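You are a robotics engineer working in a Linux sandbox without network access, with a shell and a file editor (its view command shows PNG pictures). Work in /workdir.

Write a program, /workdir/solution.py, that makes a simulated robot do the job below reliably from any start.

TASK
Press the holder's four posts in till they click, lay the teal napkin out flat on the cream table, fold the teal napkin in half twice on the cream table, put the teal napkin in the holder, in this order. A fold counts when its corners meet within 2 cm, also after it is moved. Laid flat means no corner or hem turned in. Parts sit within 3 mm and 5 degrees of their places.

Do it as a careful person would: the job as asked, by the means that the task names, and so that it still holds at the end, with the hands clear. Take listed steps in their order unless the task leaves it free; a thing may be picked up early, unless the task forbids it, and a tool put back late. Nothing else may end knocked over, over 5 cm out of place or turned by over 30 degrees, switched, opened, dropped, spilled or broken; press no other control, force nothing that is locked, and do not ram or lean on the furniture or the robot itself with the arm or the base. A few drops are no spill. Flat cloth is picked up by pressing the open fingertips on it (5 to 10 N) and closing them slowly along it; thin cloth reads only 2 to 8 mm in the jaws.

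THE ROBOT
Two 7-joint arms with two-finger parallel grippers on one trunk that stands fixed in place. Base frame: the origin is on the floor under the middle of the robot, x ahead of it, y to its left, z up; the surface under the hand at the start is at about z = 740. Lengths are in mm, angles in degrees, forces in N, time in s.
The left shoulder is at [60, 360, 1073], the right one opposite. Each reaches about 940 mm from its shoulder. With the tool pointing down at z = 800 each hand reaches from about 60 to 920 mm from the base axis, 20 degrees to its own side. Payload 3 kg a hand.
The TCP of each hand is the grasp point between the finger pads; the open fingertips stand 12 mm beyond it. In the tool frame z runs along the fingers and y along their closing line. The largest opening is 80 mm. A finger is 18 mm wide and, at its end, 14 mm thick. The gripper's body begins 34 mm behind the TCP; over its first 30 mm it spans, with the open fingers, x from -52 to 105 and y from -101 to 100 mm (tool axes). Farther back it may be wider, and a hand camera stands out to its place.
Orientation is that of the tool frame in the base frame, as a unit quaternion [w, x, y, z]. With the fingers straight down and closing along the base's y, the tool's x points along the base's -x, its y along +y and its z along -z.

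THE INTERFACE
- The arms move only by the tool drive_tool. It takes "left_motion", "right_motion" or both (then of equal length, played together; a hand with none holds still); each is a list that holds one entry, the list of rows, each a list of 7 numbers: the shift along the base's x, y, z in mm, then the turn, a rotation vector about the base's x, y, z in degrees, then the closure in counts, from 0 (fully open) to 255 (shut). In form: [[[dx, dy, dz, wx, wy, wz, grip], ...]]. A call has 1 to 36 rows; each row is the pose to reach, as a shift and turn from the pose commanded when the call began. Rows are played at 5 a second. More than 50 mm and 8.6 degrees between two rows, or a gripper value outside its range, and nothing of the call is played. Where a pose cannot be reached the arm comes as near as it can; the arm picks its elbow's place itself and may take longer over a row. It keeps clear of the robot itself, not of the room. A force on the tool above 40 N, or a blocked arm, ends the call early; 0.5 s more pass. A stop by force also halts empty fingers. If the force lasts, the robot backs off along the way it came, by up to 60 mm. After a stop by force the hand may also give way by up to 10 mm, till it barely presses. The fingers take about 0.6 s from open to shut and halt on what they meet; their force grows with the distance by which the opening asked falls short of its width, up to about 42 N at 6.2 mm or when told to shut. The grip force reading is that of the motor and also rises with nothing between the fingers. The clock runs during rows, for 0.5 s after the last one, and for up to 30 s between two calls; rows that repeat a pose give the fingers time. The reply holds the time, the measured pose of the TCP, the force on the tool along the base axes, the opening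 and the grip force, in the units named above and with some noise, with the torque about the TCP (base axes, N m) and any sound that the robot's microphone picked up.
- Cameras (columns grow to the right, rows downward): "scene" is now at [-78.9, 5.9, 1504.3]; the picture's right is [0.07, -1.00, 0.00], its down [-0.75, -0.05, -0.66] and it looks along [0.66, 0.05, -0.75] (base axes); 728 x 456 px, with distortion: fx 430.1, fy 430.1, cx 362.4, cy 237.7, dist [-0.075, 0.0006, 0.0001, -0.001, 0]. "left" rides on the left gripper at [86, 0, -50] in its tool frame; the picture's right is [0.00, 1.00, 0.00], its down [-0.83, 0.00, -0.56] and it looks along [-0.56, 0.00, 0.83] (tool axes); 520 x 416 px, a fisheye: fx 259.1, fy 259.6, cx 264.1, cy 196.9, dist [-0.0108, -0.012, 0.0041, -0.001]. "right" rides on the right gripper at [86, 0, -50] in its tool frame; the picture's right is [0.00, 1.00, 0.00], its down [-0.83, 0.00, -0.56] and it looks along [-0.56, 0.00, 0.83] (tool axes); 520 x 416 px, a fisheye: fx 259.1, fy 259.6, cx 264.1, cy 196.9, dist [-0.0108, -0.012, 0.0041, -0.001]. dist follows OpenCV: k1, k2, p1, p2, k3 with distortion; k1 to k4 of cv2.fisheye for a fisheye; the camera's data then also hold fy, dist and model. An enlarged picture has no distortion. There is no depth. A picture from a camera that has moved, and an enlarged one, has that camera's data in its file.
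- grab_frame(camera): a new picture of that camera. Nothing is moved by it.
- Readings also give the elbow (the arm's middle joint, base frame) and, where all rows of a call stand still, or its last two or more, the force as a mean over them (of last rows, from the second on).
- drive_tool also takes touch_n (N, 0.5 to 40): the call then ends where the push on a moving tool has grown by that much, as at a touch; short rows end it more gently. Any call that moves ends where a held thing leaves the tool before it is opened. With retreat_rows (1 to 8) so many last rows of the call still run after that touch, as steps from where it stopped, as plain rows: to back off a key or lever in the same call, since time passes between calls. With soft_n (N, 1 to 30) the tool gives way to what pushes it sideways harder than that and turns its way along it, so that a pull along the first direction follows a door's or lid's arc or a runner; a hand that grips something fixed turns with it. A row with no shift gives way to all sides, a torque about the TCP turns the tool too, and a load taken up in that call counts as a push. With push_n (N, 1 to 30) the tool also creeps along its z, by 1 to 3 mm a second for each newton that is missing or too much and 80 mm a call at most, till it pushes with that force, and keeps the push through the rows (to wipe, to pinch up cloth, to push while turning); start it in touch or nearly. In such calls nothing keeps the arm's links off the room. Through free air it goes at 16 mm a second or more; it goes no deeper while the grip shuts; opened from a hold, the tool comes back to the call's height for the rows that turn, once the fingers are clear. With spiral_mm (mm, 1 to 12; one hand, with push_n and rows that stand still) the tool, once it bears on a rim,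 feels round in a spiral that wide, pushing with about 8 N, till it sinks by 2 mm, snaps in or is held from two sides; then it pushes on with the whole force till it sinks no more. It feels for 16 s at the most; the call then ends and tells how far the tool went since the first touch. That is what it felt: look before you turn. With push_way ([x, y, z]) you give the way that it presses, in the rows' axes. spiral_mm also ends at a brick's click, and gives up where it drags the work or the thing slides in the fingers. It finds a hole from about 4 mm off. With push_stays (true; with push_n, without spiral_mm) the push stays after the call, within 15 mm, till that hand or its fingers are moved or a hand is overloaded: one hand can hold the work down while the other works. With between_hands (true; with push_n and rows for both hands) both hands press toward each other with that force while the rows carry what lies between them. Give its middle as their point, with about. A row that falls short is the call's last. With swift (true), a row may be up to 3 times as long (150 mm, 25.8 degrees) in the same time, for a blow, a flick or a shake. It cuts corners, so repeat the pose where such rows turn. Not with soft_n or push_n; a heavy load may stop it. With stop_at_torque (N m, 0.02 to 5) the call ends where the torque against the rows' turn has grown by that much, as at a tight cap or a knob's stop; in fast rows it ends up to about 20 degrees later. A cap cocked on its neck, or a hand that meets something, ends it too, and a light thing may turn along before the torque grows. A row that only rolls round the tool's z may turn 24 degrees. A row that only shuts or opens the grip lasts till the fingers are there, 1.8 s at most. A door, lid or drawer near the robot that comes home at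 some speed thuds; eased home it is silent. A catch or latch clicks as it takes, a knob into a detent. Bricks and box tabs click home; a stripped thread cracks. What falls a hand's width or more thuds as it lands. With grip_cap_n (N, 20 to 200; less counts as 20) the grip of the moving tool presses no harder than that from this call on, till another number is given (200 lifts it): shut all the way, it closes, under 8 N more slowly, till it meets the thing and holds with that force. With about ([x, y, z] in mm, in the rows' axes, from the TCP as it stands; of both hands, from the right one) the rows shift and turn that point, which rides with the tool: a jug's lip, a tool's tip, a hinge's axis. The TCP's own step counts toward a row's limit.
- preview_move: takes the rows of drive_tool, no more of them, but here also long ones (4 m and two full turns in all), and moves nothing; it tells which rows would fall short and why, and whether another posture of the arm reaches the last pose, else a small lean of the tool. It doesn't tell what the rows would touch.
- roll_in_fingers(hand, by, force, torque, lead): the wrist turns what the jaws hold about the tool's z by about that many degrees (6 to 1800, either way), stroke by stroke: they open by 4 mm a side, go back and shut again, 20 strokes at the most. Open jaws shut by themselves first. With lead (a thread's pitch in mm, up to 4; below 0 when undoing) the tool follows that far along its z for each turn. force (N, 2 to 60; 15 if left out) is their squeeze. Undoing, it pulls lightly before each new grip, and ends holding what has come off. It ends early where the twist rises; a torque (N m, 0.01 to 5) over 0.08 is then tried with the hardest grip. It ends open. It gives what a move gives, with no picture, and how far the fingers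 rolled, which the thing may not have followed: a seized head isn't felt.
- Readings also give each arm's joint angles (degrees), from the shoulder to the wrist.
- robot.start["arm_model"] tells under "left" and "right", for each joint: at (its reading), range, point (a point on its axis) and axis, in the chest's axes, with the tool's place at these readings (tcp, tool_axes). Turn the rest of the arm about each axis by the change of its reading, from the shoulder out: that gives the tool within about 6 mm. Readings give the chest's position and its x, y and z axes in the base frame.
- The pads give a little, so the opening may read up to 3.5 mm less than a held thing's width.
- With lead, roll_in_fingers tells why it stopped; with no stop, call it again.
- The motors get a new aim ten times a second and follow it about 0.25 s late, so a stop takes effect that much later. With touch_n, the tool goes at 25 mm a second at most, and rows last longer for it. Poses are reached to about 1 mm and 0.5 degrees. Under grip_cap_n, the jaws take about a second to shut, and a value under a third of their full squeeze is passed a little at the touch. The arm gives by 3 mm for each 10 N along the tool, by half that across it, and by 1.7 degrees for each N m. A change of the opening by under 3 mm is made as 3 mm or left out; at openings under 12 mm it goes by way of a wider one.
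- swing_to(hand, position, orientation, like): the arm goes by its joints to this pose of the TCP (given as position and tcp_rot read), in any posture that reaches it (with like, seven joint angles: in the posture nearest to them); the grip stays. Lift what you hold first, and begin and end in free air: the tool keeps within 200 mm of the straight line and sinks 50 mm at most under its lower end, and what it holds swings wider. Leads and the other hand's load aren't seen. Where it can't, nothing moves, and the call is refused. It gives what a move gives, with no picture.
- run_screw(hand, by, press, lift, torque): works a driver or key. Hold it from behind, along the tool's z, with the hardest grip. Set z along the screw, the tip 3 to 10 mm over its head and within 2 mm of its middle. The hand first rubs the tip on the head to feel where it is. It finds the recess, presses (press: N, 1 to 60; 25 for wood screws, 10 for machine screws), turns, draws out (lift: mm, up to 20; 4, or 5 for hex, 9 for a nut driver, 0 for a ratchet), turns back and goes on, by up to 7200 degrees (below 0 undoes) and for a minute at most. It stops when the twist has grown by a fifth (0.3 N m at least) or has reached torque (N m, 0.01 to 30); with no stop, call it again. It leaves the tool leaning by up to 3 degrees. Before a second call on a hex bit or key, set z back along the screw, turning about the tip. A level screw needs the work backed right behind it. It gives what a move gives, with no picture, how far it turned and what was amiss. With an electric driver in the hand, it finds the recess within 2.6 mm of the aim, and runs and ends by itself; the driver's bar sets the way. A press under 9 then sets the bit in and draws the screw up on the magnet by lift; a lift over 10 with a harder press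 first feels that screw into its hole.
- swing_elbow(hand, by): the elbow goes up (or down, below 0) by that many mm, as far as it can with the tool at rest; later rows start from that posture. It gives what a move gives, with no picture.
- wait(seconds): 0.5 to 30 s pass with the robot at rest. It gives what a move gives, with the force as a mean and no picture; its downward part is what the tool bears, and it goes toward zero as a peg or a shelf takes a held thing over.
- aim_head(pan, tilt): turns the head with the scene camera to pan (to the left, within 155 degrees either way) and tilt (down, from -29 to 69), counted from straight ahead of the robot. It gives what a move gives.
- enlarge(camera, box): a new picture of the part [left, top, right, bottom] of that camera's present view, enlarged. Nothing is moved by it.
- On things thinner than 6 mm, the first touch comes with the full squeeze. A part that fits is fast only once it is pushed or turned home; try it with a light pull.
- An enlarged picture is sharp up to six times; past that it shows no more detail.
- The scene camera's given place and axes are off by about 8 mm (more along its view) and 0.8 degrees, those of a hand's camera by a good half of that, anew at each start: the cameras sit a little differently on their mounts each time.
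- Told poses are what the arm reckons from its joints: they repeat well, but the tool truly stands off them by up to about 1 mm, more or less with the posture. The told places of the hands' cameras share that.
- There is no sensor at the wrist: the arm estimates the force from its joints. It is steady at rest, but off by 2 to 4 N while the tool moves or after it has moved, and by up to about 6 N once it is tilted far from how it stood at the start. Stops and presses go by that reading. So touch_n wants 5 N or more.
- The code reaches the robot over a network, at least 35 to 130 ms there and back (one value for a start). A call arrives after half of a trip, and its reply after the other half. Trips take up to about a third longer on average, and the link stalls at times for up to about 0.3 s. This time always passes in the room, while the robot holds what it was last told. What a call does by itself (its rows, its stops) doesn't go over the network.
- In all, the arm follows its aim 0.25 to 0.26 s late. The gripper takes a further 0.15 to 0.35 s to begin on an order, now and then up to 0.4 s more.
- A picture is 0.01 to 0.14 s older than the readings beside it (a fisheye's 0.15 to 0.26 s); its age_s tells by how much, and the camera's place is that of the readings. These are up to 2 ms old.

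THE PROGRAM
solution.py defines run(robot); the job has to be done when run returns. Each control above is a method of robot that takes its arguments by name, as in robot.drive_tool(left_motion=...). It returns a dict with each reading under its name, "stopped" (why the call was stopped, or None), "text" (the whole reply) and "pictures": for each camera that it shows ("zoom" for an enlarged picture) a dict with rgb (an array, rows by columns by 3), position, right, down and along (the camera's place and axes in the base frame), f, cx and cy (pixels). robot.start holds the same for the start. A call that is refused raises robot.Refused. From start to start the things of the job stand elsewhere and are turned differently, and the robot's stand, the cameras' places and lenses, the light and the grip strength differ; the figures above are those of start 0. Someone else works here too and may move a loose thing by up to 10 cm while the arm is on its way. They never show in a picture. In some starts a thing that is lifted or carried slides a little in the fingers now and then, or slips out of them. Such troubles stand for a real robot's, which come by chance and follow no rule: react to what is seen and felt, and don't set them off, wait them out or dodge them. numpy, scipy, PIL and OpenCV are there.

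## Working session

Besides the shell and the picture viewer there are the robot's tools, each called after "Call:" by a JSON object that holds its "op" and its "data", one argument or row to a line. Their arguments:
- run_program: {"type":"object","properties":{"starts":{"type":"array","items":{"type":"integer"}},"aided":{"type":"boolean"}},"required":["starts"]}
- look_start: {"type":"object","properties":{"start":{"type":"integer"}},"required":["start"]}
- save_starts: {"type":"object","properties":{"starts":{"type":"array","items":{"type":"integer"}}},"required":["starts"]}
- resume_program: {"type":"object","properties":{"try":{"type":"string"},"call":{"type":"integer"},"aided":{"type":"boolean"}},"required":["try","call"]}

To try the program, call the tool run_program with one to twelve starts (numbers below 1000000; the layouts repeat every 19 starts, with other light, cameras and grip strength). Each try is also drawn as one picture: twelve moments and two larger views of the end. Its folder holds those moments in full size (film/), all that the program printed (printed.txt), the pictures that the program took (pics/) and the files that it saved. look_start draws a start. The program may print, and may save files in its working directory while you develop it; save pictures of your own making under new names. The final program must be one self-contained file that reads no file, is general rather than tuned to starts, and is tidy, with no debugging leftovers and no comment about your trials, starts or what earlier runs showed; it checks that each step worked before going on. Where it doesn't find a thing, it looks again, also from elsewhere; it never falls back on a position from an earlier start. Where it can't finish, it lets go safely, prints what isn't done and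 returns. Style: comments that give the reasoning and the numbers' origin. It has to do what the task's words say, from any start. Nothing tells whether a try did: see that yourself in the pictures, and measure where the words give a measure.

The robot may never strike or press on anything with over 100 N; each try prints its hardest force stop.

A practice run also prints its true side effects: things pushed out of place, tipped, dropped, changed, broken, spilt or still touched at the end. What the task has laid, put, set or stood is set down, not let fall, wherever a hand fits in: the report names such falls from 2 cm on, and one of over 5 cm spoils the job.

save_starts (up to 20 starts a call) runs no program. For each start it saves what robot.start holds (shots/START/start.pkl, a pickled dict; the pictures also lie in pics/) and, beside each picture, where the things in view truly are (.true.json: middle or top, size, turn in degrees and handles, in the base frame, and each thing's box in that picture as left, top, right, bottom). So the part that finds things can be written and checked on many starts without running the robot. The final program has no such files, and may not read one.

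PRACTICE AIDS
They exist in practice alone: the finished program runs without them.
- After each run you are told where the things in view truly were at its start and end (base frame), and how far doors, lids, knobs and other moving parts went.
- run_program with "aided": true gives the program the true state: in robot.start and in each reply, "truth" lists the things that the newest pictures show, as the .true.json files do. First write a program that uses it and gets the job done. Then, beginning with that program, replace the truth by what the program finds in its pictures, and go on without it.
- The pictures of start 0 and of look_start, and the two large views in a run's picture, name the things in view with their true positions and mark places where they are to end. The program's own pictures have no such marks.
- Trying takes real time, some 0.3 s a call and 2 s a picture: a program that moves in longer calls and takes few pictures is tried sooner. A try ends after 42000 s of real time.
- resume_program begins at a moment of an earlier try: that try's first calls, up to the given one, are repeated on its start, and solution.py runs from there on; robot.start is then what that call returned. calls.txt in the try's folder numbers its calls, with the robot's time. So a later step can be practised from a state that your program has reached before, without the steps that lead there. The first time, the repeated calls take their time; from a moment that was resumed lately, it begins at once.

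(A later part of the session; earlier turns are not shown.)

```bash
cd /workdir; cat src/c_room.py; cat src/h_main.py
```

```text
# ---- The work place ----

PARK = {"left": Pose([430.0, 380.0, 1250.0]), "right": Pose([430.0, -330.0, 1250.0])}  # out of the head's view
PARK_JOINTS = (0, -33, 0, 124, 0, 89, 0)
HEAD_AIMS = ((8, 44), (20, 52), (-8, 52), (8, 36))     # the first takes in the whole table
TRAVEL_Z = 890.0    # a carried post's foot then clears the other posts and the crumpled napkin (about 830)
POST_JAWS = 32.0    # leaves 9 mm a side round a post
HOLDER_GRIP_Z = 792.0   # the TCP at a seated post: the hand's body is then 13 mm over the others
# The hand's body with its camera, and the wrist above it (tool axes), from the robot's description.
HAND_BODY = np.array([[x, y, z] for x, y in ((-40, -101), (-52, 0), (-40, 101), (40, 101), (110, 25), (110, -25), (40, -101))
                      for z in (-34, -100)] + [[-55, 0, -200], [55, 0, -200], [0, 55, -200], [0, -55, -200]], float)
HAND_BOXES = [((-40, -101, -100), (40, 101, -34)), ((-52, -30, -100), (110, 30, -34))]    # the same as two boxes


class Room:
    """What is known of the table and the rigid things on it, and safe ways round them."""

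    def __init__(self, robot):
        self.rig = Rig(robot)
        self.cream = {}
        self.table = self.holder = self.block = None
        self.seated = set()     # the holder's holes that have their posts
        self.in_block = []      # the block's seats that may hold a post
        self.lane = 0.0         # the y along which the napkin is worked
        self.home = None        # where the holder stood before it was slid anywhere

    # -- moving --

    def wall_gap(self, pose):
        """How far the hand stays inside the table's edges at the walls, and 5 mm off the counter; or well above its rim."""
        body = pose.p + HAND_BODY @ pose.rot.T
        own, spare = own_places(body, self.table), np.interp(body[:, 2] - COUNTER_Z, (15, 40), (-5, 60))
        return min(*(np.array(TABLE_SIZE) / 2 - own.max(0)), TABLE_SIZE[1] / 2 + COUNTER_GAP + min(own[:, 1] + spare))

    def leeway(self, pose, jaws):
        """How far hand and fingers stay from the standing posts and from the holder's and the block's rims.

        These all rise from the table, so where a pose is clear, the way straight down to it is clear too.
        """
        posts = [*placed(HOLES, self.holder)[list(self.seated)], *placed(SEATS, self.block)[list(set(self.in_block))]]
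        balls = [(*post, z, BALL_RADIUS) for post in posts
                 for z in np.linspace(HOLDER_Z, POST_FOOT_Z + POST_LENGTH - BALL_RADIUS, 7)]
        # The rims count from 4 mm under their tops, so that fingers may stand on those.
        boxes = placed(rectangle(HOLDER_SIDE, HOLDER_SIDE), self.holder), placed(rectangle(*BLOCK_SIZE), self.block)
        rims = np.vstack([np.linspace(box, np.roll(box, 1, 0), 30).reshape(-1, 2) for box in boxes])
        balls = np.vstack(balls + [np.c_[rims, np.tile([HOLDER_Z - 4, 0.0], (len(rims), 1))]])
        own = (balls[:, :3] - pose.p) @ pose.rot
        span = np.array([FINGER[0] / 2, jaws / 2 + FINGER[1] + 1])
        return min(np.min(np.linalg.norm(own - np.clip(own, low, high), axis=1) - balls[:, 3])
                   for low, high in HAND_BOXES + [(at(-span, -34), at(span, TIP))])

    def clear(self, hand, pose, jaws):
        """Whether a hand may stand there: within reach, its body off walls and table, and 3 mm off the rigid things."""
        return (reaches(hand, pose) and self.wall_gap(pose) > 0 and min(pose.p[2] + HAND_BODY @ pose.rot[2]) > TABLE_Z + 12
                and (pose.p[2] > TRAVEL_Z or self.leeway(pose, jaws) > 3))

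    def pose_at(self, hand, p, prefer=None, turns=range(-180, 181, 5), tilts=(0,), spare=0.0):
        """A pose at p that reach and walls allow, turned and tilted as little as may be; or None."""
        def gap(pose):      # the hand may have to come down from there
            return self.wall_gap(pose.at_height(TABLE_Z))

        prefer = bearing(hand, p) if prefer is None else prefer
        for tilt in tilts:
            poses = [tilted(p, prefer + turn, tilt) for turn in turns]
            poses = [pose for pose in poses if reaches(hand, pose, spare) and gap(pose) > -10]
            if poses:
                return min(poses, key=lambda pose: abs(pose.yaw - prefer) - 4 * min(gap(pose), 10))
        return None

    def travel(self, hand, goal, height=TRAVEL_Z, **options):
        """Up, across and down to a pose. False if the hand was stopped or fell short."""
        start = self.rig.pose(hand)
        way = [goal]
        if goal.p[2] < height:
            way.insert(0, goal.at_height(height))
        if start.p[2] < height - 3:
            way.insert(0, start.at_height(height))
        if dist(start.p[:2], goal.p[:2]) < 25 and abs(start.yaw - goal.yaw) < 10:
            way = [goal]
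        reply = self.rig.follow({hand: way}, **options)
        self.mind_elbow(hand)
        return not reply["stopped"] and dist(self.rig.pose(hand).p, goal.p) < 8

    def mind_elbow(self, hand):
        """Untwists the left arm when its elbow, some 70 mm thick, strays toward the wall."""
        if hand == "left" and self.rig.now["left_elbow"][1] > self.table[1] + TABLE_SIZE[1] / 2 - 115:
            self.untwist(0.0)

    def untwist(self, inward):
        """Swivels the left elbow to so many degrees inward of its arm's upright plane."""
        pose, joints = self.rig.pose("left"), list(self.rig.now["left_joint angles"])
        joints[0], joints[2] = -bearing("left", pose.p) - inward, inward
        j = self.rig.now["left_joint angles"][2]  # DEV
        self.rig.swing("left", pose, joints)
        log("      untwist", j, self.rig.now["left_joint angles"][2])  # DEV

    def park(self, hands=HANDS):
        """Takes the hands out of the head's view; by the joints, which also resets the elbows."""
        away = {h: self.rig.pose(h) for h in hands if dist(self.rig.pose(h).p, PARK[h].p) > 10}
        # Such a swing may sink by 50 mm.
        low = {h: pose.at_height(TRAVEL_Z + 55) for h, pose in away.items() if pose.p[2] < TRAVEL_Z + 50}
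        if low:
            self.rig.go(low)
        for hand in away:
            self.rig.swing(hand, PARK[hand], PARK_JOINTS)

    def let_go(self):
        """Lowers what the hands hold till it touches, opens the jaws and takes the hands clear."""
        holding = [hand for hand in HANDS if self.rig.opening[hand] == 0 and self.rig.width(hand) > EMPTY_JAWS]
        for hands in filter(None, [holding] + [[hand] for hand in holding]):
            self.rig.go({hand: self.rig.pose(hand).at_height(TABLE_Z + TIP + 8) for hand in hands}, speed=40, touch_n=8)
        for hand in holding:
            self.rig.set_jaws([hand], POST_JAWS, rows=3)
        self.park()

    def settle(self, hand, goal):
        """Takes out the millimetre or two by which a long move ends off its goal."""
        for _ in range(3):
            if dist(self.rig.pose(hand).p, goal.p) > 0.5:
                self.rig.go({hand: goal}, rest=1)

    # -- looking --

    def look_from(self, aim):
        """The head's view with that pan and tilt."""
        if dist(self.rig.now["head pan, tilt"], aim) > 1:
            self.rig.note(self.rig.robot.aim_head(pan=aim[0], tilt=aim[1]))
        return self.look("scene")

    def look_closely(self, outline):
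        """An enlarged view from the head of that outline on the table."""
        return self.rig.enlarge(self.look("scene"), [at(p, TABLE_Z) for p in outline])

    def look(self, camera):
        view = self.rig.look(camera)
        if camera not in self.cream:
            # Before the table is found: the part ahead of the robot that any table it works at covers.
            area = (placed(rectangle(450, 750), (675, 75, 0)) if self.table is None
                    else placed(rectangle(*TABLE_SIZE), self.table))
            self.cream[camera] = cream_of(view, area)
        return view

    def find_things(self):
        """Table, holder and block from the head's camera, turning the head if one is missing."""
        for aim in HEAD_AIMS:
            view, cream = self.look_from(aim), self.cream["scene"]
            table = find_table(view, cream)
            holder = None if table is None else find_holder(view, cream, table)
            block = None if holder is None else find_block(view, cream, table, holder)
            if block is not None:
                self.table, self.holder, self.block = table, holder, block
                return view
        raise Trouble("the table, the holder or the posts' block was not found")

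    def survey(self):
        """Finds the things, and the cameras' mount errors from the holder's holes seen from several sides."""
        self.park()
        scene = self.find_things()
        sightings = []

        def sight(camera, view):
            holder = find_holder(view, self.cream[camera], self.table)
            if holder is not None:
                holder[2] = self.holder[2] + wrap(holder[2] - self.holder[2], 90)
                if dist(holder[:2], self.holder[:2]) < 60:
                    sightings.extend((camera, view.picture, k, view.project(at(place, HOLDER_Z)))
                                     for k, place in holes_in(view, holder).items())

        sight("scene", self.rig.enlarge(scene, [at(p, HOLDER_Z) for p in placed(rectangle(400, 400), self.holder)]))
        for hand in HANDS:
            away = heading(bearing(hand, self.holder))
            short = max(0.0, dist(self.holder[:2], SHOULDER[hand][:2]) - 720)
            spot = self.holder[:2] - away * short
            spot[1] = max(spot[1], self.table[1] - TABLE_SIZE[1] / 2 + 150)
            for turn, z in ((40, 950), (-35, 1000), (-115, 1000)):
                self.travel(hand, Pose(at(spot, z), angle_of(away) + turn * SIDE[hand], away * min(short / 8, 15)), rest=1)
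                sight(hand, self.look(hand))
            self.park([hand])
        if min(sum(s[0] == camera for s in sightings) for camera in self.rig.mount) < 3:
            return False
        mounts, holder = fit_mounts(sightings, self.holder)
        self.rig.mount.update(mounts)
        self.find_things()
        if dist(holder[:2], self.holder[:2]) < 8:
            self.holder = holder
        return True

    def refind_holder(self, post=None):
        """The holder's pose anew from the head. Its holes keep their numbers, or go by a post's (number, place)."""
        self.park()
        for aim in HEAD_AIMS:
            holder = find_holder(self.look_from(aim), self.cream["scene"], self.table)
            if holder is not None:
                angle = self.holder[2]
                if post and min(dist(hole, post[1]) for hole in placed(HOLES, holder)) < 15:
                    angle += wrap(angle_of(post[1] - holder[:2]) - angle_of(HOLES[post[0]]) - angle)
                self.holder = np.r_[holder[:2], angle + wrap(holder[2] - angle, 90)]
                return
        raise Trouble("the holder is no longer to be seen")

    def refind_block(self):
        """The block's pose anew from the head, unless the closer look before still agrees with that."""
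        self.park()
        block = find_block(self.look_from(HEAD_AIMS[0]), self.cream["scene"], self.table, self.holder)
        if block is not None and dist(block[:2], self.block[:2]) > 18:
            self.block = np.r_[block[:2], self.block[2] + wrap(block[2] - self.block[2], 180)]

    def grip_post(self, hand, pose, foot_z):
        """Shuts the jaws on the upright post near that pose, after a last look; False if it isn't there."""
        self.travel(hand, pose.at_height(foot_z + POST_LENGTH + 47), opening=POST_JAWS, rest=1)
        place, score = find_upright_post(self.look(hand), self.cream[hand], pose.p, foot_z, 16.0)
        if score < POST_SEEN:
            return False
        pose = Pose(at(place, pose.p[2]), pose.yaw, pose.lean)
        above = pose.at_height(foot_z + POST_LENGTH + TIP + 6)
        self.rig.go({hand: above})
        self.settle(hand, above)
        self.rig.go({hand: pose}, touch_n=8)
        if self.rig.pose(hand).p[2] < above.p[2] - 15:     # past the post's top, so it is between the fingers
            self.settle(hand, pose)
            self.rig.set_jaws([hand], 0.0, rows=2)
        log("  grip", hand, pose, "w", self.rig.width(hand), "t", self.rig.now["time_s"])  # DEV
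        if not self.holds_post(hand):
            self.let_go_post(hand)
        return self.holds_post(hand)

    def holds_post(self, hand):
        return abs(self.rig.width(hand) - 2 * POST_RADIUS) < 3.0

    def let_go_post(self, hand):
        self.rig.set_jaws([hand], POST_JAWS, rows=3)
        self.rig.go({hand: self.rig.pose(hand).at_height(TRAVEL_Z)}, speed=150)

    def holder_at(self, goal, near, square):
        return dist(self.holder[:2], goal[:2]) < near and abs(self.holder[2] - goal[2]) < square

    def slide_holder(self, goal, near=10.0, square=5.0):
        """Slides the holder by a seated post to within `near` mm and `square` degrees of a pose."""
        self.refind_holder()
        for _ in range(6 if len(self.seated) > 1 else 2):     # by one post it can hardly be turned
            self.home = self.holder if self.home is None else self.home
            log("  slide: holder", self.holder, "goal", goal, devtruth(self.rig, "napkin holder"), "t", self.rig.now["time_s"])  # DEV
            if self.holder_at(goal, near, square):
                return True
            move = next(filter(None, (self.holder_move(hand, self.holder + part * (goal - self.holder))
                                      for part in (1.0, 0.5) for hand in HANDS[::-1])), None)
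            if move is None:
                return False
            (hand, k, start, end), post = move, None
            if self.grip_post(hand, start, POST_FOOT_Z):
                self.rig.go({hand: end}, speed=60)
                log("    slid", start, end, self.rig.force(hand), self.rig.now[hand + "_ft_torque"])  # DEV
                post = (k, self.rig.pose(hand).p[:2]) if self.holds_post(hand) else None
                self.let_go_post(hand)
            self.refind_holder(post)
        return False

    def holder_move(self, hand, goal):
        """(hand, a post's number, pose at that post, pose at its goal), or None.

        A round post turns in the jaws under about 0.25 N m, so the one is taken about which the
        table's friction has the least moment: in line with the shift, or off it to suit the turn.
        """
        shift, turn = goal[:2] - self.holder[:2], goal[2] - self.holder[2]
        spin = 103.0 ** 2 * math.radians(turn)      # friction acts 103 mm from such a square's middle on average

        def moment(k):
            arms = [placed(HOLES[k], pose) - pose[:2] for pose in (self.holder, goal)]
            return max(abs(spin - left_of(arm) @ shift) for arm in arms)

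        for k in sorted(self.seated, key=moment):
            here, there = (at(placed(HOLES[k], pose), HOLDER_GRIP_Z) for pose in (self.holder, goal))
            for swing in sorted(range(-100, 101, 10), key=abs):
                yaw = bearing(hand, here) + swing - turn / 2
                ends = Pose(here, yaw), Pose(there, yaw + turn)
                if all(reaches(hand, pose, 5.0) and self.wall_gap(pose) > 5 for pose in ends):
                    return (hand, k, *ends)
        return None

    def sight_block(self):
        """Takes the block's exact pose from close by, True if it could; if it has been moved, the head finds it again."""
        for _ in range(3):
            spot = at(self.block, 915.0)
            spot[1] = min(spot[1], self.table[1] + TABLE_SIZE[1] / 2 - 115)
            spot[:2] = within_reach("left", spot, 750.0)
            along = wrap(self.block[2], 180)
            pose = self.pose_at("left", spot, along, tilts=(0, -15))
            if pose is not None and self.travel("left", pose, rest=1):
                view, cream = self.look("left"), self.cream["left"]
                # Its last place is tried first, since the hand's shadow by the wall looks like beech.
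                rough = refine_block(view, cream, self.block, 0.55)
                rough = find_block(view, cream, self.table, self.holder) if rough is None else rough
                if rough is not None:
                    rough[2] = self.block[2] + wrap(rough[2] - self.block[2], 180)
                    exact = refine_block(view, cream, rough, 0.3)
                    near = dist(rough[:2], self.block[:2]) < 40
                    self.block = rough if exact is None else exact
                    if exact is not None and near:
                        return True
                    continue
            self.refind_block()
        return False

    def level_at(self, p):
        """The height of what lies under a place: the holder's top or the table's."""
        outline = placed(rectangle(HOLDER_SIDE, HOLDER_SIDE), self.holder).astype(np.float32)
        return HOLDER_Z if cv2.pointPolygonTest(outline, (float(p[0]), float(p[1])), False) > 0 else TABLE_Z

    def bare_table(self):
        """A chart, and its cells of table that bear neither the block nor the napkin."""
        chart, view = Chart(self.table, np.array([360.0, 510.0]), 5.0), self.look("scene")
        teal = view.sample(chart.grid(TABLE_Z + 1), tints(view, self.cream["scene"]))[..., 0] < -0.15
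        return chart, (chart.mask(placed(rectangle(*TABLE_SIZE), self.table)) & ~(teal & seen(view, chart.grid(TABLE_Z)))
                       & ~chart.mask(placed(rectangle(*BLOCK_SIZE), self.block)))

    def open_spot(self, radius):
        """A place that both hands reach, with bare table for up to that radius round it."""
        chart, bare = self.bare_table()
        bare &= ~chart.mask(placed(rectangle(HOLDER_SIDE, HOLDER_SIDE), self.holder))
        space, places = ndimage.distance_transform_edt(bare) * chart.step, chart.grid(0)[..., :2]
        for hand in HANDS:
            span = np.linalg.norm(places - SHOULDER[hand][:2], axis=-1)
            space[(span > 740) | (span < 430)] = 0
        score = np.minimum(space, radius) - 0.02 * np.linalg.norm(places - self.holder[:2], axis=-1)
        return places[np.unravel_index(score.argmax(), score.shape)]


def within_reach(hand, p, radius):
    """The level place nearest to p that lies within that radius of the hand's shoulder."""
    out = np.asarray(p[:2]) - SHOULDER[hand][:2]
    return SHOULDER[hand][:2] + unit(out) * min(np.linalg.norm(out), radius)
# ---- The job ----

def press_posts(room):
    if not (room.survey() or room.survey()):
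        raise Trouble("the holder's holes could not be made out")
    Posts(room).run()
    log("posts done", room.rig.now["time_s"])  # DEV


def stow_napkin(room):
    Napkin(room).run()


def tidy_up(room):
    """Slides the holder back to where it stood, and takes the hands clear."""
    if room.home is not None and not (room.slide_holder(room.home) or room.holder_at(room.home, 40.0, 25.0)):
        raise Trouble("it would not slide there")
    room.park()


def attempt(room, step, undone):
    """True if the step gets done; else it tells what is left undone, and the hands let go."""
    try:
        step(room)
        return True
    except (Trouble, room.rig.robot.Refused) as trouble:
        print(f"Not done: {undone} ({trouble}).")
        log("TROUBLE", trouble)  # DEV
        room.let_go()
        return False


def run(robot):
    room = Room(robot)
    if attempt(room, press_posts, "pressing all four posts in, and the napkin's steps"):
        attempt(room, stow_napkin, "folding the napkin and putting it in the holder")
    attempt(room, tidy_up, "putting the holder back in its place")
    n = Napkin(room); o = n.see("end", HOLDER_Z + 6); gaps(room.rig, "end", heading(0)); log(" end", n.is_loaded(o), room.holder, room.home)  # DEV
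```

```bash
cd /workdir; cat src/a_core.py; cat src/dev.py; cat /tmp/off.py; cat /tmp/ld.py
```

```text
import itertools
import math

import cv2
import numpy as np
from scipy import ndimage, optimize, spatial, stats
from scipy.spatial.transform import Rotation
import time, pickle, json  # DEV
np.set_printoptions(precision=1, suppress=True, linewidth=200)  # DEV
CAP = 1e9  # DEV
def log(*a): open("log.txt", "a").write(" ".join(str(x) for x in a) + "\n")  # DEV

# Lengths are in mm, angles in degrees, forces in N; places are in the base frame.

# ---- The robot, from its description ----
HANDS = ("left", "right")
OTHER = {"left": "right", "right": "left"}
SIDE = {"left": 1.0, "right": -1.0}
SHOULDER = {"left": np.array([60.0, 360.0, 1073.0]), "right": np.array([60.0, -360.0, 1073.0])}
DOWN = np.diag([-1.0, 1.0, -1.0])   # fingers down, hand camera toward the robot
UP = np.array([0.0, 0.0, 1.0])
FULL_OPEN = 80.0
EMPTY_JAWS = 0.9                    # shut on nothing, they read about 0.7
TIP = 12.0                          # the fingertips stand this far beyond the TCP
FINGER = (18.0, 14.0)               # a fingertip's width and thickness
WRIST_BACK, WRIST_OFF = 207.0, 88.0  # the wrist's middle from the TCP (arm model)
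UPPER_ARM, FOREARM = 327.0, 393.0   # (arm model)
ELBOW_MAX_Y = 388.0                 # the elbow bulges by 95 mm, and the wall on the left may stand at 515
ARM_MAX, ARM_MIN = 690.0, 245.0     # shoulder to wrist: 719 stretched, 225 folded, less a margin
ROLL_RANGE = {"left": (-195.0, 105.0), "right": (-105.0, 195.0)}  # last joint, less 14 degrees
MAX_ROWS = 36

TABLE_Z = 740.0


class Trouble(Exception):
    """A step has failed in a way that trying again does not mend."""


# ---- Geometry ----

def unit(v):
    v = np.asarray(v, float)
    return v / max(np.linalg.norm(v), 1e-9)


def heading(deg):
    """The level unit vector at that angle from the base's x."""
    return np.array([math.cos(math.radians(deg)), math.sin(math.radians(deg))])


def angle_of(v):
    return math.degrees(math.atan2(v[1], v[0]))


def wrap(deg, period=360.0):
    return (deg + period / 2) % period - period / 2


def left_of(v):
    return np.array([-v[1], v[0]])


def at(xy, z):
    return np.array([xy[0], xy[1], z], float)


def dist(a, b):
    return float(np.linalg.norm(np.asarray(a, float) - np.asarray(b, float)))


def placed(points, pose):
    """Points of a thing's own plane in the base frame; its pose is (x, y, angle)."""
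    u = heading(pose[2])
    return np.asarray(pose[:2]) + np.asarray(points, float) @ np.array([u, left_of(u)])


def own_places(points, pose):
    """The other way round: places of the base frame in a thing's own plane."""
    return placed(np.asarray(points)[..., :2] - pose[:2], (0, 0, -pose[2]))


def rectangle(length, width):
    return np.array([[-1, -1], [1, -1], [1, 1], [-1, 1]]) * [length / 2, width / 2]


class Pose:
    """A tool pose: the TCP, a yaw about the vertical and a lean.

    At yaw 0 the hand camera looks along +x and the jaws close along y. The
    lean is a level vector: the fingers point that way by its length in degrees.
    Blending these numbers never winds the wrist the long way round.
    """

    def __init__(self, p, yaw=0.0, lean=(0.0, 0.0)):
        self.p, self.yaw, self.lean = np.array(p, float), float(yaw), np.array(lean, float)

    @property
    def rot(self):
        swing, turn = (cv2.Rodrigues(np.radians(v))[0] for v in ([self.lean[1], -self.lean[0], 0], [0, 0, self.yaw]))
        return swing @ turn @ DOWN

    def moved(self, shift):
        return Pose(self.p + shift, self.yaw, self.lean)

    @property
    def tilt(self):
        return float(self.lean @ heading(self.yaw))

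    def at_height(self, z):
        return Pose(at(self.p, z), self.yaw, self.lean)

    def blend(self, other, t):
        return Pose(self.p + t * (other.p - self.p), self.yaw + t * (other.yaw - self.yaw),
                    self.lean + t * (other.lean - self.lean))
    def __repr__(self): return f"<{self.p} yaw {self.yaw:.0f} lean {self.lean}>"  # DEV


def tilted(p, yaw, tilt):
    """A pose tilted about the jaws' closing line, so both fingertips stay level; above 0 the camera dips."""
    return Pose(p, yaw, tilt * heading(yaw))


def dip(tilt):
    """How far under the TCP a tilted finger's lowest edge lies."""
    return TIP * math.cos(math.radians(tilt)) + FINGER[0] / 2 * math.sin(math.radians(abs(tilt)))


def bearing(hand, p):
    """The direction from that hand's shoulder to a place."""
    return angle_of(np.asarray(p)[:2] - SHOULDER[hand][:2])


def wrist_of(hand, pose):
    z = pose.rot[:, 2]
    flange = pose.p - WRIST_BACK * z
    # The wrist's middle lies beside the tool's axis, toward the forearm, which comes from above.
    back = SHOULDER[hand] + 150.0 * UP - flange
    return flange + WRIST_OFF * unit(back - (back @ z) * z)


def elbow_of(hand, wrist):
    """The elbow stands in the arm's upright plane; a hand drawn in sends it back and outward."""
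    arm = wrist - SHOULDER[hand]
    length = np.linalg.norm(arm)
    rise = math.asin(arm[2] / length) + math.acos((UPPER_ARM ** 2 + length ** 2 - FOREARM ** 2) / (2 * UPPER_ARM * length))
    return SHOULDER[hand] + UPPER_ARM * at(math.cos(rise) * unit(arm[:2]), math.sin(rise))


def reaches(hand, pose, spare=0.0):
    """Whether the arm gets there with its last joint in range and its elbow off the wall on the left."""
    wrist, (low, high) = wrist_of(hand, pose), ROLL_RANGE[hand]
    if not (ARM_MIN + spare <= dist(wrist, SHOULDER[hand]) <= ARM_MAX - spare and low <= pose.yaw - bearing(hand, pose.p) <= high):
        return False
    # With the hand high and drawn in, the arm also swivels its elbow outward, by up to 50 mm.
    return hand == "right" or (elbow_of(hand, wrist)[1] < max(ELBOW_MAX_Y, wrist[1])
                               and dist(pose.p[:2], SHOULDER[hand][:2]) > np.interp(pose.p[2], (880, 900, 1000), (0, 300, 360)))


def wrist_bend(hand, pose):
    """The angle between forearm and fingers at a pose within reach."""
    wrist = wrist_of(hand, pose)
    return math.degrees(math.acos(unit(wrist - elbow_of(hand, wrist)) @ pose.rot[:, 2]))


# ---- Cameras ----

class View:
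    """A picture with its camera's place, corrected by a mount error (turn, shift in its axes)."""

    def __init__(self, picture, error=np.zeros(6)):
        self.picture, self.rgb = picture, picture["rgb"]
        told = np.array([picture["right"], picture["down"], picture["along"]], float).T
        told = Rotation.from_matrix(told).as_matrix()
        self.axes = told @ Rotation.from_rotvec(error[:3], degrees=True).as_matrix()
        self.eye = np.asarray(picture["position"], float) + told @ error[3:]
        self.focal = np.array([picture["f"], picture.get("fy", picture["f"])])
        self.middle = np.array([picture["cx"], picture["cy"]])
        self.size = np.array(self.rgb.shape[1::-1])

    def project(self, points):
        """The pixels of points (any shape ending in 3)."""
        c = (np.asarray(points, float) - self.eye) @ self.axes
        k, model = self.picture.get("dist"), self.picture.get("model")
        if model == "fisheye":
            r = np.maximum(np.hypot(c[..., 0], c[..., 1]), 1e-9)
            t = np.arctan2(r, c[..., 2])
            bent = t * (1 + k[0] * t ** 2 + k[1] * t ** 4 + k[2] * t ** 6 + k[3] * t ** 8)
            xy = c[..., :2] * (np.where(t < 1.5, bent, 9.0) / r)[..., None]
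        else:
            xy = c[..., :2] / np.maximum(c[..., 2:], 1.0)
            if model == "radial":
                x, y = np.clip(xy[..., 0], -1.5, 1.5), np.clip(xy[..., 1], -1.5, 1.5)
                r2 = x * x + y * y
                gain = 1 + k[0] * r2 + k[1] * r2 ** 2 + k[4] * r2 ** 3
                xy = np.stack([x * gain + 2 * k[2] * x * y + k[3] * (r2 + 2 * x * x),
                               y * gain + k[2] * (r2 + 2 * y * y) + 2 * k[3] * x * y], -1)
        return xy * self.focal + self.middle

    def rays(self, pixels):
        """Unit directions in the base frame through pixels (n by 2)."""
        xy = (np.asarray(pixels, float).reshape(-1, 1, 2) - self.middle) / self.focal
        k, model = self.picture.get("dist"), self.picture.get("model")
        if model == "fisheye":
            xy = cv2.fisheye.undistortPoints(xy, np.eye(3), np.asarray(k, float))
        elif model == "radial":
            xy = cv2.undistortPoints(xy, np.eye(3), np.asarray(k, float))
        d = np.c_[xy.reshape(-1, 2), np.ones(len(xy))] @ self.axes.T
        return d / np.linalg.norm(d, axis=1, keepdims=True)

    def on_level(self, pixels, z):
        """Where the rays through pixels meet the level plane at height z (n by 2)."""
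        d = self.rays(pixels)
        return (self.eye + d * ((z - self.eye[2]) / np.minimum(d[:, 2], -1e-3))[:, None])[:, :2]

    def sample(self, points, image=None):
        """The picture's values at points (rows by columns by 3); 0 outside the picture."""
        uv = self.project(points).astype(np.float32)
        return cv2.remap(self.rgb if image is None else image, uv[..., 0], uv[..., 1], cv2.INTER_LINEAR)


class Chart:
    """A level map seen from above, with x up and y to the left, `step` mm to a cell."""

    def __init__(self, centre, half, step):
        self.step = step
        self.origin = np.asarray(centre[:2], float) + half
        self.shape = tuple(np.round(np.ones(2) * 2 * half / step).astype(int) + 1)

    def places(self, cells):
        return self.origin - np.asarray(cells, float)[..., ::-1] * self.step

    def cells(self, places):
        """(column, row) of places."""
        return ((self.origin - np.asarray(places, float)[..., :2]) / self.step)[..., ::-1]

    def grid(self, z):
        rows, cols = np.indices(self.shape)
        return np.dstack([self.places(np.dstack([cols, rows])), np.full(self.shape, float(z))])

    def mask(self, polygon):
        out = np.zeros(self.shape, np.uint8)
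        cv2.fillPoly(out, [np.round(self.cells(polygon) * 16).astype(np.int32)], 1, shift=4)
        return out > 0


# ---- The robot's calls ----

class Rig:
    """Keeps the latest readings and turns poses into rows."""

    def __init__(self, robot):
        self.robot = robot
        self.now = dict(robot.start)
        self.opening = {h: self.width(h) if self.width(h) > 16 else 0.0 for h in HANDS}
        self.mount = {c: np.zeros(6) for c in ("scene",) + HANDS}
        self.clicks = 0

    def note(self, reply):
        self.now.update(reply)
        self.clicks += "snap" in str(reply.get("heard"))
        if reply.get("heard"): log("      heard", reply["heard"], self.now["time_s"])  # DEV
        if self.now["left_elbow"][1] > 410: log("      ELBOW", self.now["left_elbow"], self.pose("left"), self.now["left_joint angles"])  # DEV
        if self.now["time_s"] > CAP: raise SystemError("cap")  # DEV
        return reply

    def width(self, hand):
        return self.now[hand + "_width"]

    def force(self, hand):
        return np.array(self.now[hand + "_wrist_force"], float)

    def rot(self, hand):
        w, x, y, z = self.now[hand + "_tcp_rot"]
        return Rotation.from_quat([x, y, z, w]).as_matrix()

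    def pose(self, hand):
        rot, p = self.rot(hand), self.now[hand + "_position"]
        z = rot[:, 2]
        lean = unit(z[:2]) * math.degrees(math.acos(np.clip(-z[2], -1, 1)))
        yaw = angle_of((Pose(p, 0.0, lean).rot @ DOWN).T @ -rot[:, 0])
        middle = bearing(hand, p) + np.mean(ROLL_RANGE[hand])
        return Pose(p, middle + wrap(yaw - middle), lean)

    @staticmethod
    def rows(start, steps):
        """The rows for [(pose, opening), ...] from a start; their turns run on past half a turn."""
        rows, last = [], np.zeros(3)
        for pose, opening in steps:
            turn = Rotation.from_matrix(pose.rot @ start.rot.T).as_rotvec(degrees=True)
            last = min(turn, turn - 360 * unit(turn), key=lambda option: dist(option, last))
            rows.append([*map(float, pose.p - start.p), *map(float, last),
                         int(np.clip(round(255 * (1 - opening / FULL_OPEN)), 0, 255))])
        return rows

    def can_follow(self, way):
        """Whether the robot's own preview finds a list of {hand: pose} within reach and clear of itself."""
        motions = {hand + "_motion": [self.rows(self.pose(hand), [(poses[hand], 0) for poses in way])]
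                   for hand in way[0]}
        try:
            text = self.robot.preview_move(**motions)["text"]
        except self.robot.Refused:
            log("      preview refused")  # DEV
            return False
        if "fall short" in text: log("      preview", text.replace("\n", " | ")[:200])  # DEV
        return "fall short" not in text

    def play(self, steps, **options):
        """Plays {hand: [(pose, opening), ...]}; a stop ends it."""
        starts = {hand: self.pose(hand) for hand in steps}
        for first in range(0, len(next(iter(steps.values()))), MAX_ROWS):
            motions = {}
            for hand in steps:
                part = steps[hand][first:first + MAX_ROWS]
                motions[hand + "_motion"] = [self.rows(starts[hand], part)]
                starts[hand], self.opening[hand] = part[-1]
            reply = self.note(self.robot.drive_tool(**motions, **options))
            if reply["stopped"]:
                log("      stop:", reply["stopped"][:110], {h: self.pose(h) for h in steps})  # DEV
                break
        return reply

    def follow(self, ways, speed=200.0, opening=None, rest=0, **options):
        """Takes the hands through {hand: [poses]} together, starting and ending gently."""
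        ways = {h: [self.pose(h)] + list(w) for h, w in ways.items()}
        legs = len(next(iter(ways.values()))) - 1
        # Each leg's length in rows: five rows a second, at most 45 mm and 7.5 degrees a row.
        spans = [max(max(dist(w[i].p, w[i + 1].p) / min(speed / 5, 45.0),
                         math.hypot(w[i + 1].yaw - w[i].yaw, dist(w[i].lean, w[i + 1].lean)) / 7.0, 1e-3)
                     for w in ways.values()) for i in range(legs)]
        marks = np.r_[0.0, np.cumsum(spans)]
        count = math.ceil(marks[-1]) + (1 if marks[-1] > 1.5 else 0)
        steps = np.ones(count)
        steps[[0, -1]] = 0.5
        times = np.interp(np.cumsum(steps) / steps.sum() * marks[-1], marks, np.arange(legs + 1))
        rows = {}
        for hand, way in ways.items():
            gap = self.opening[hand] if opening is None else opening
            poses = [way[min(int(t), legs - 1)].blend(way[min(int(t), legs - 1) + 1], t - min(int(t), legs - 1))
                     for t in times]
            rows[hand] = [(pose, gap) for pose in poses + poses[-1:] * rest]
        return self.play(rows, **options)

    def go(self, goals, **options):
        return self.follow({h: [pose] for h, pose in goals.items()}, **options)

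    def set_jaws(self, hands, opening, rows=1, rest=2, **options):
        """Takes the jaws to that opening in so many rows, with the hands at rest."""
        return self.play({h: [(self.pose(h), w) for w in [*np.linspace(self.opening[h], opening, rows + 1)[1:]] + [opening] * rest]
                          for h in hands}, **options)

    def swing(self, hand, pose, joints):
        """Goes to a pose by the joints, to the posture nearest to those angles; by rows if that is refused."""
        x, y, z, w = map(float, Rotation.from_matrix(pose.rot).as_quat())
        try:
            self.note(self.robot.swing_to(hand=hand, position=pose.p.tolist(), orientation=[w, x, y, z],
                                          like=[float(angle) for angle in joints]))
        except self.robot.Refused:
            log("      swing refused")  # DEV
            self.go({hand: pose})

    def wait(self, seconds):
        return self.note(self.robot.wait(seconds=seconds))

    def look(self, camera):
        picture = self.note(self.robot.grab_frame(camera=camera))["pictures"][camera]
        return View(picture, self.mount[camera])

    def enlarge(self, view, points, camera="scene"):
        """The part of a camera's present view that holds these points, enlarged."""
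        pixels = view.project(points)
        box = np.r_[np.maximum(pixels.min(0), 0), np.minimum(pixels.max(0), view.size - 1)]
        reply = self.note(self.robot.enlarge(camera=camera, box=[int(v) for v in box]))
        return View(reply["pictures"]["zoom"], self.mount[camera])
# DEV<


def devtruth(rig, name):
    t = rig.now.get("truth") or []
    t = t["things"] if isinstance(t, dict) else t
    return [(x.get("centre"), x.get("tilt"), x.get("yaw")) if "own_corners" not in x else (np.array(x["own_corners"]).astype(int).tolist(), x["lies_open"], x["top_z"]) for x in t if x["name"] == name]
# DEV>
import sys,glob,json,pickle,os
sys.path.insert(0,'/workdir/src')
import numpy as np, cv2
def load_mod():
    import types
    m=types.ModuleType('sol')
    src='\n'.join(open(p).read() for p in sorted(glob.glob('/workdir/src/[a-y]_*.py')))
    open('/tmp/sol_dev.py','w').write(src)
    exec(compile(src,'/tmp/sol_dev.py','exec'),m.__dict__); m.log=lambda *a: (print(*a) if os.environ.get('V') else None)
    return m
def pic(path):
    path=path[:-4] if path.endswith('.png') else path
    p=json.load(open(path+'.json'))
    for k in ('position','right','down','along','dist'):
        if k in p: p[k]=np.array(p[k],float)
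    p['rgb']=cv2.imread(path+'.png')[...,::-1].copy(); return p
def sheet(ims,cols,W=None,name='a'):
    out=[]
    for im in ims:
        im=np.asarray(im)
        if im.dtype==bool: im=im.astype(np.uint8)*255
        if im.ndim==2: im=np.dstack([im]*3)
        im=np.clip(im,0,255).astype(np.uint8)
        if W: im=cv2.resize(im,None,fx=W/im.shape[1],fy=W/im.shape[1],interpolation=cv2.INTER_AREA)
        out.append(im)
    H=max(i.shape[0] for i in out); Wd=max(i.shape[1] for i in out)
    o=np.zeros((H*((len(out)+cols-1)//cols),Wd*cols,3),np.uint8)
    for k,im in enumerate(out): o[k//cols*H:k//cols*H+im.shape[0],k%cols*Wd:k%cols*Wd+im.shape[1]]=im
    cv2.imwrite(f'/workdir/v/{name}.png',o[...,::-1])
from layouts import layout, rect
import re
def mounts(d):
    l=[x for x in open(d+'/log.txt') if 'mounts' in x][0]
    return {c:np.array([float(v) for v in re.findall(r'-?[\d.]+',s)]) for c,s in re.findall(r"'(\w+)': array\(\[([^\]]*)\]",l)}
import sys,pickle,numpy as np
sys.path.insert(0,'/workdir/src')
from dev import load_mod
m=load_mod()
def room_for(run):
    s=pickle.load(open(f'/workdir/runs/{run}/state.pkl','rb'))
    r=m.Room.__new__(m.Room); r.__dict__.update(s); r.in_block=[]
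    class R:
        def pose(self,h): return m.PARK[h]
        def can_follow(self,w): return True
    r.rig=R(); return r
import pickle,cv2
def load(r):
    D=pickle.load(open(f'/workdir/runs/{r}/seen.pkl','rb'))
    for d in D:
        if d['picture']['rgb'].ndim<3: d['picture']['rgb']=cv2.imdecode(d['picture']['rgb'],1)
    return D
```

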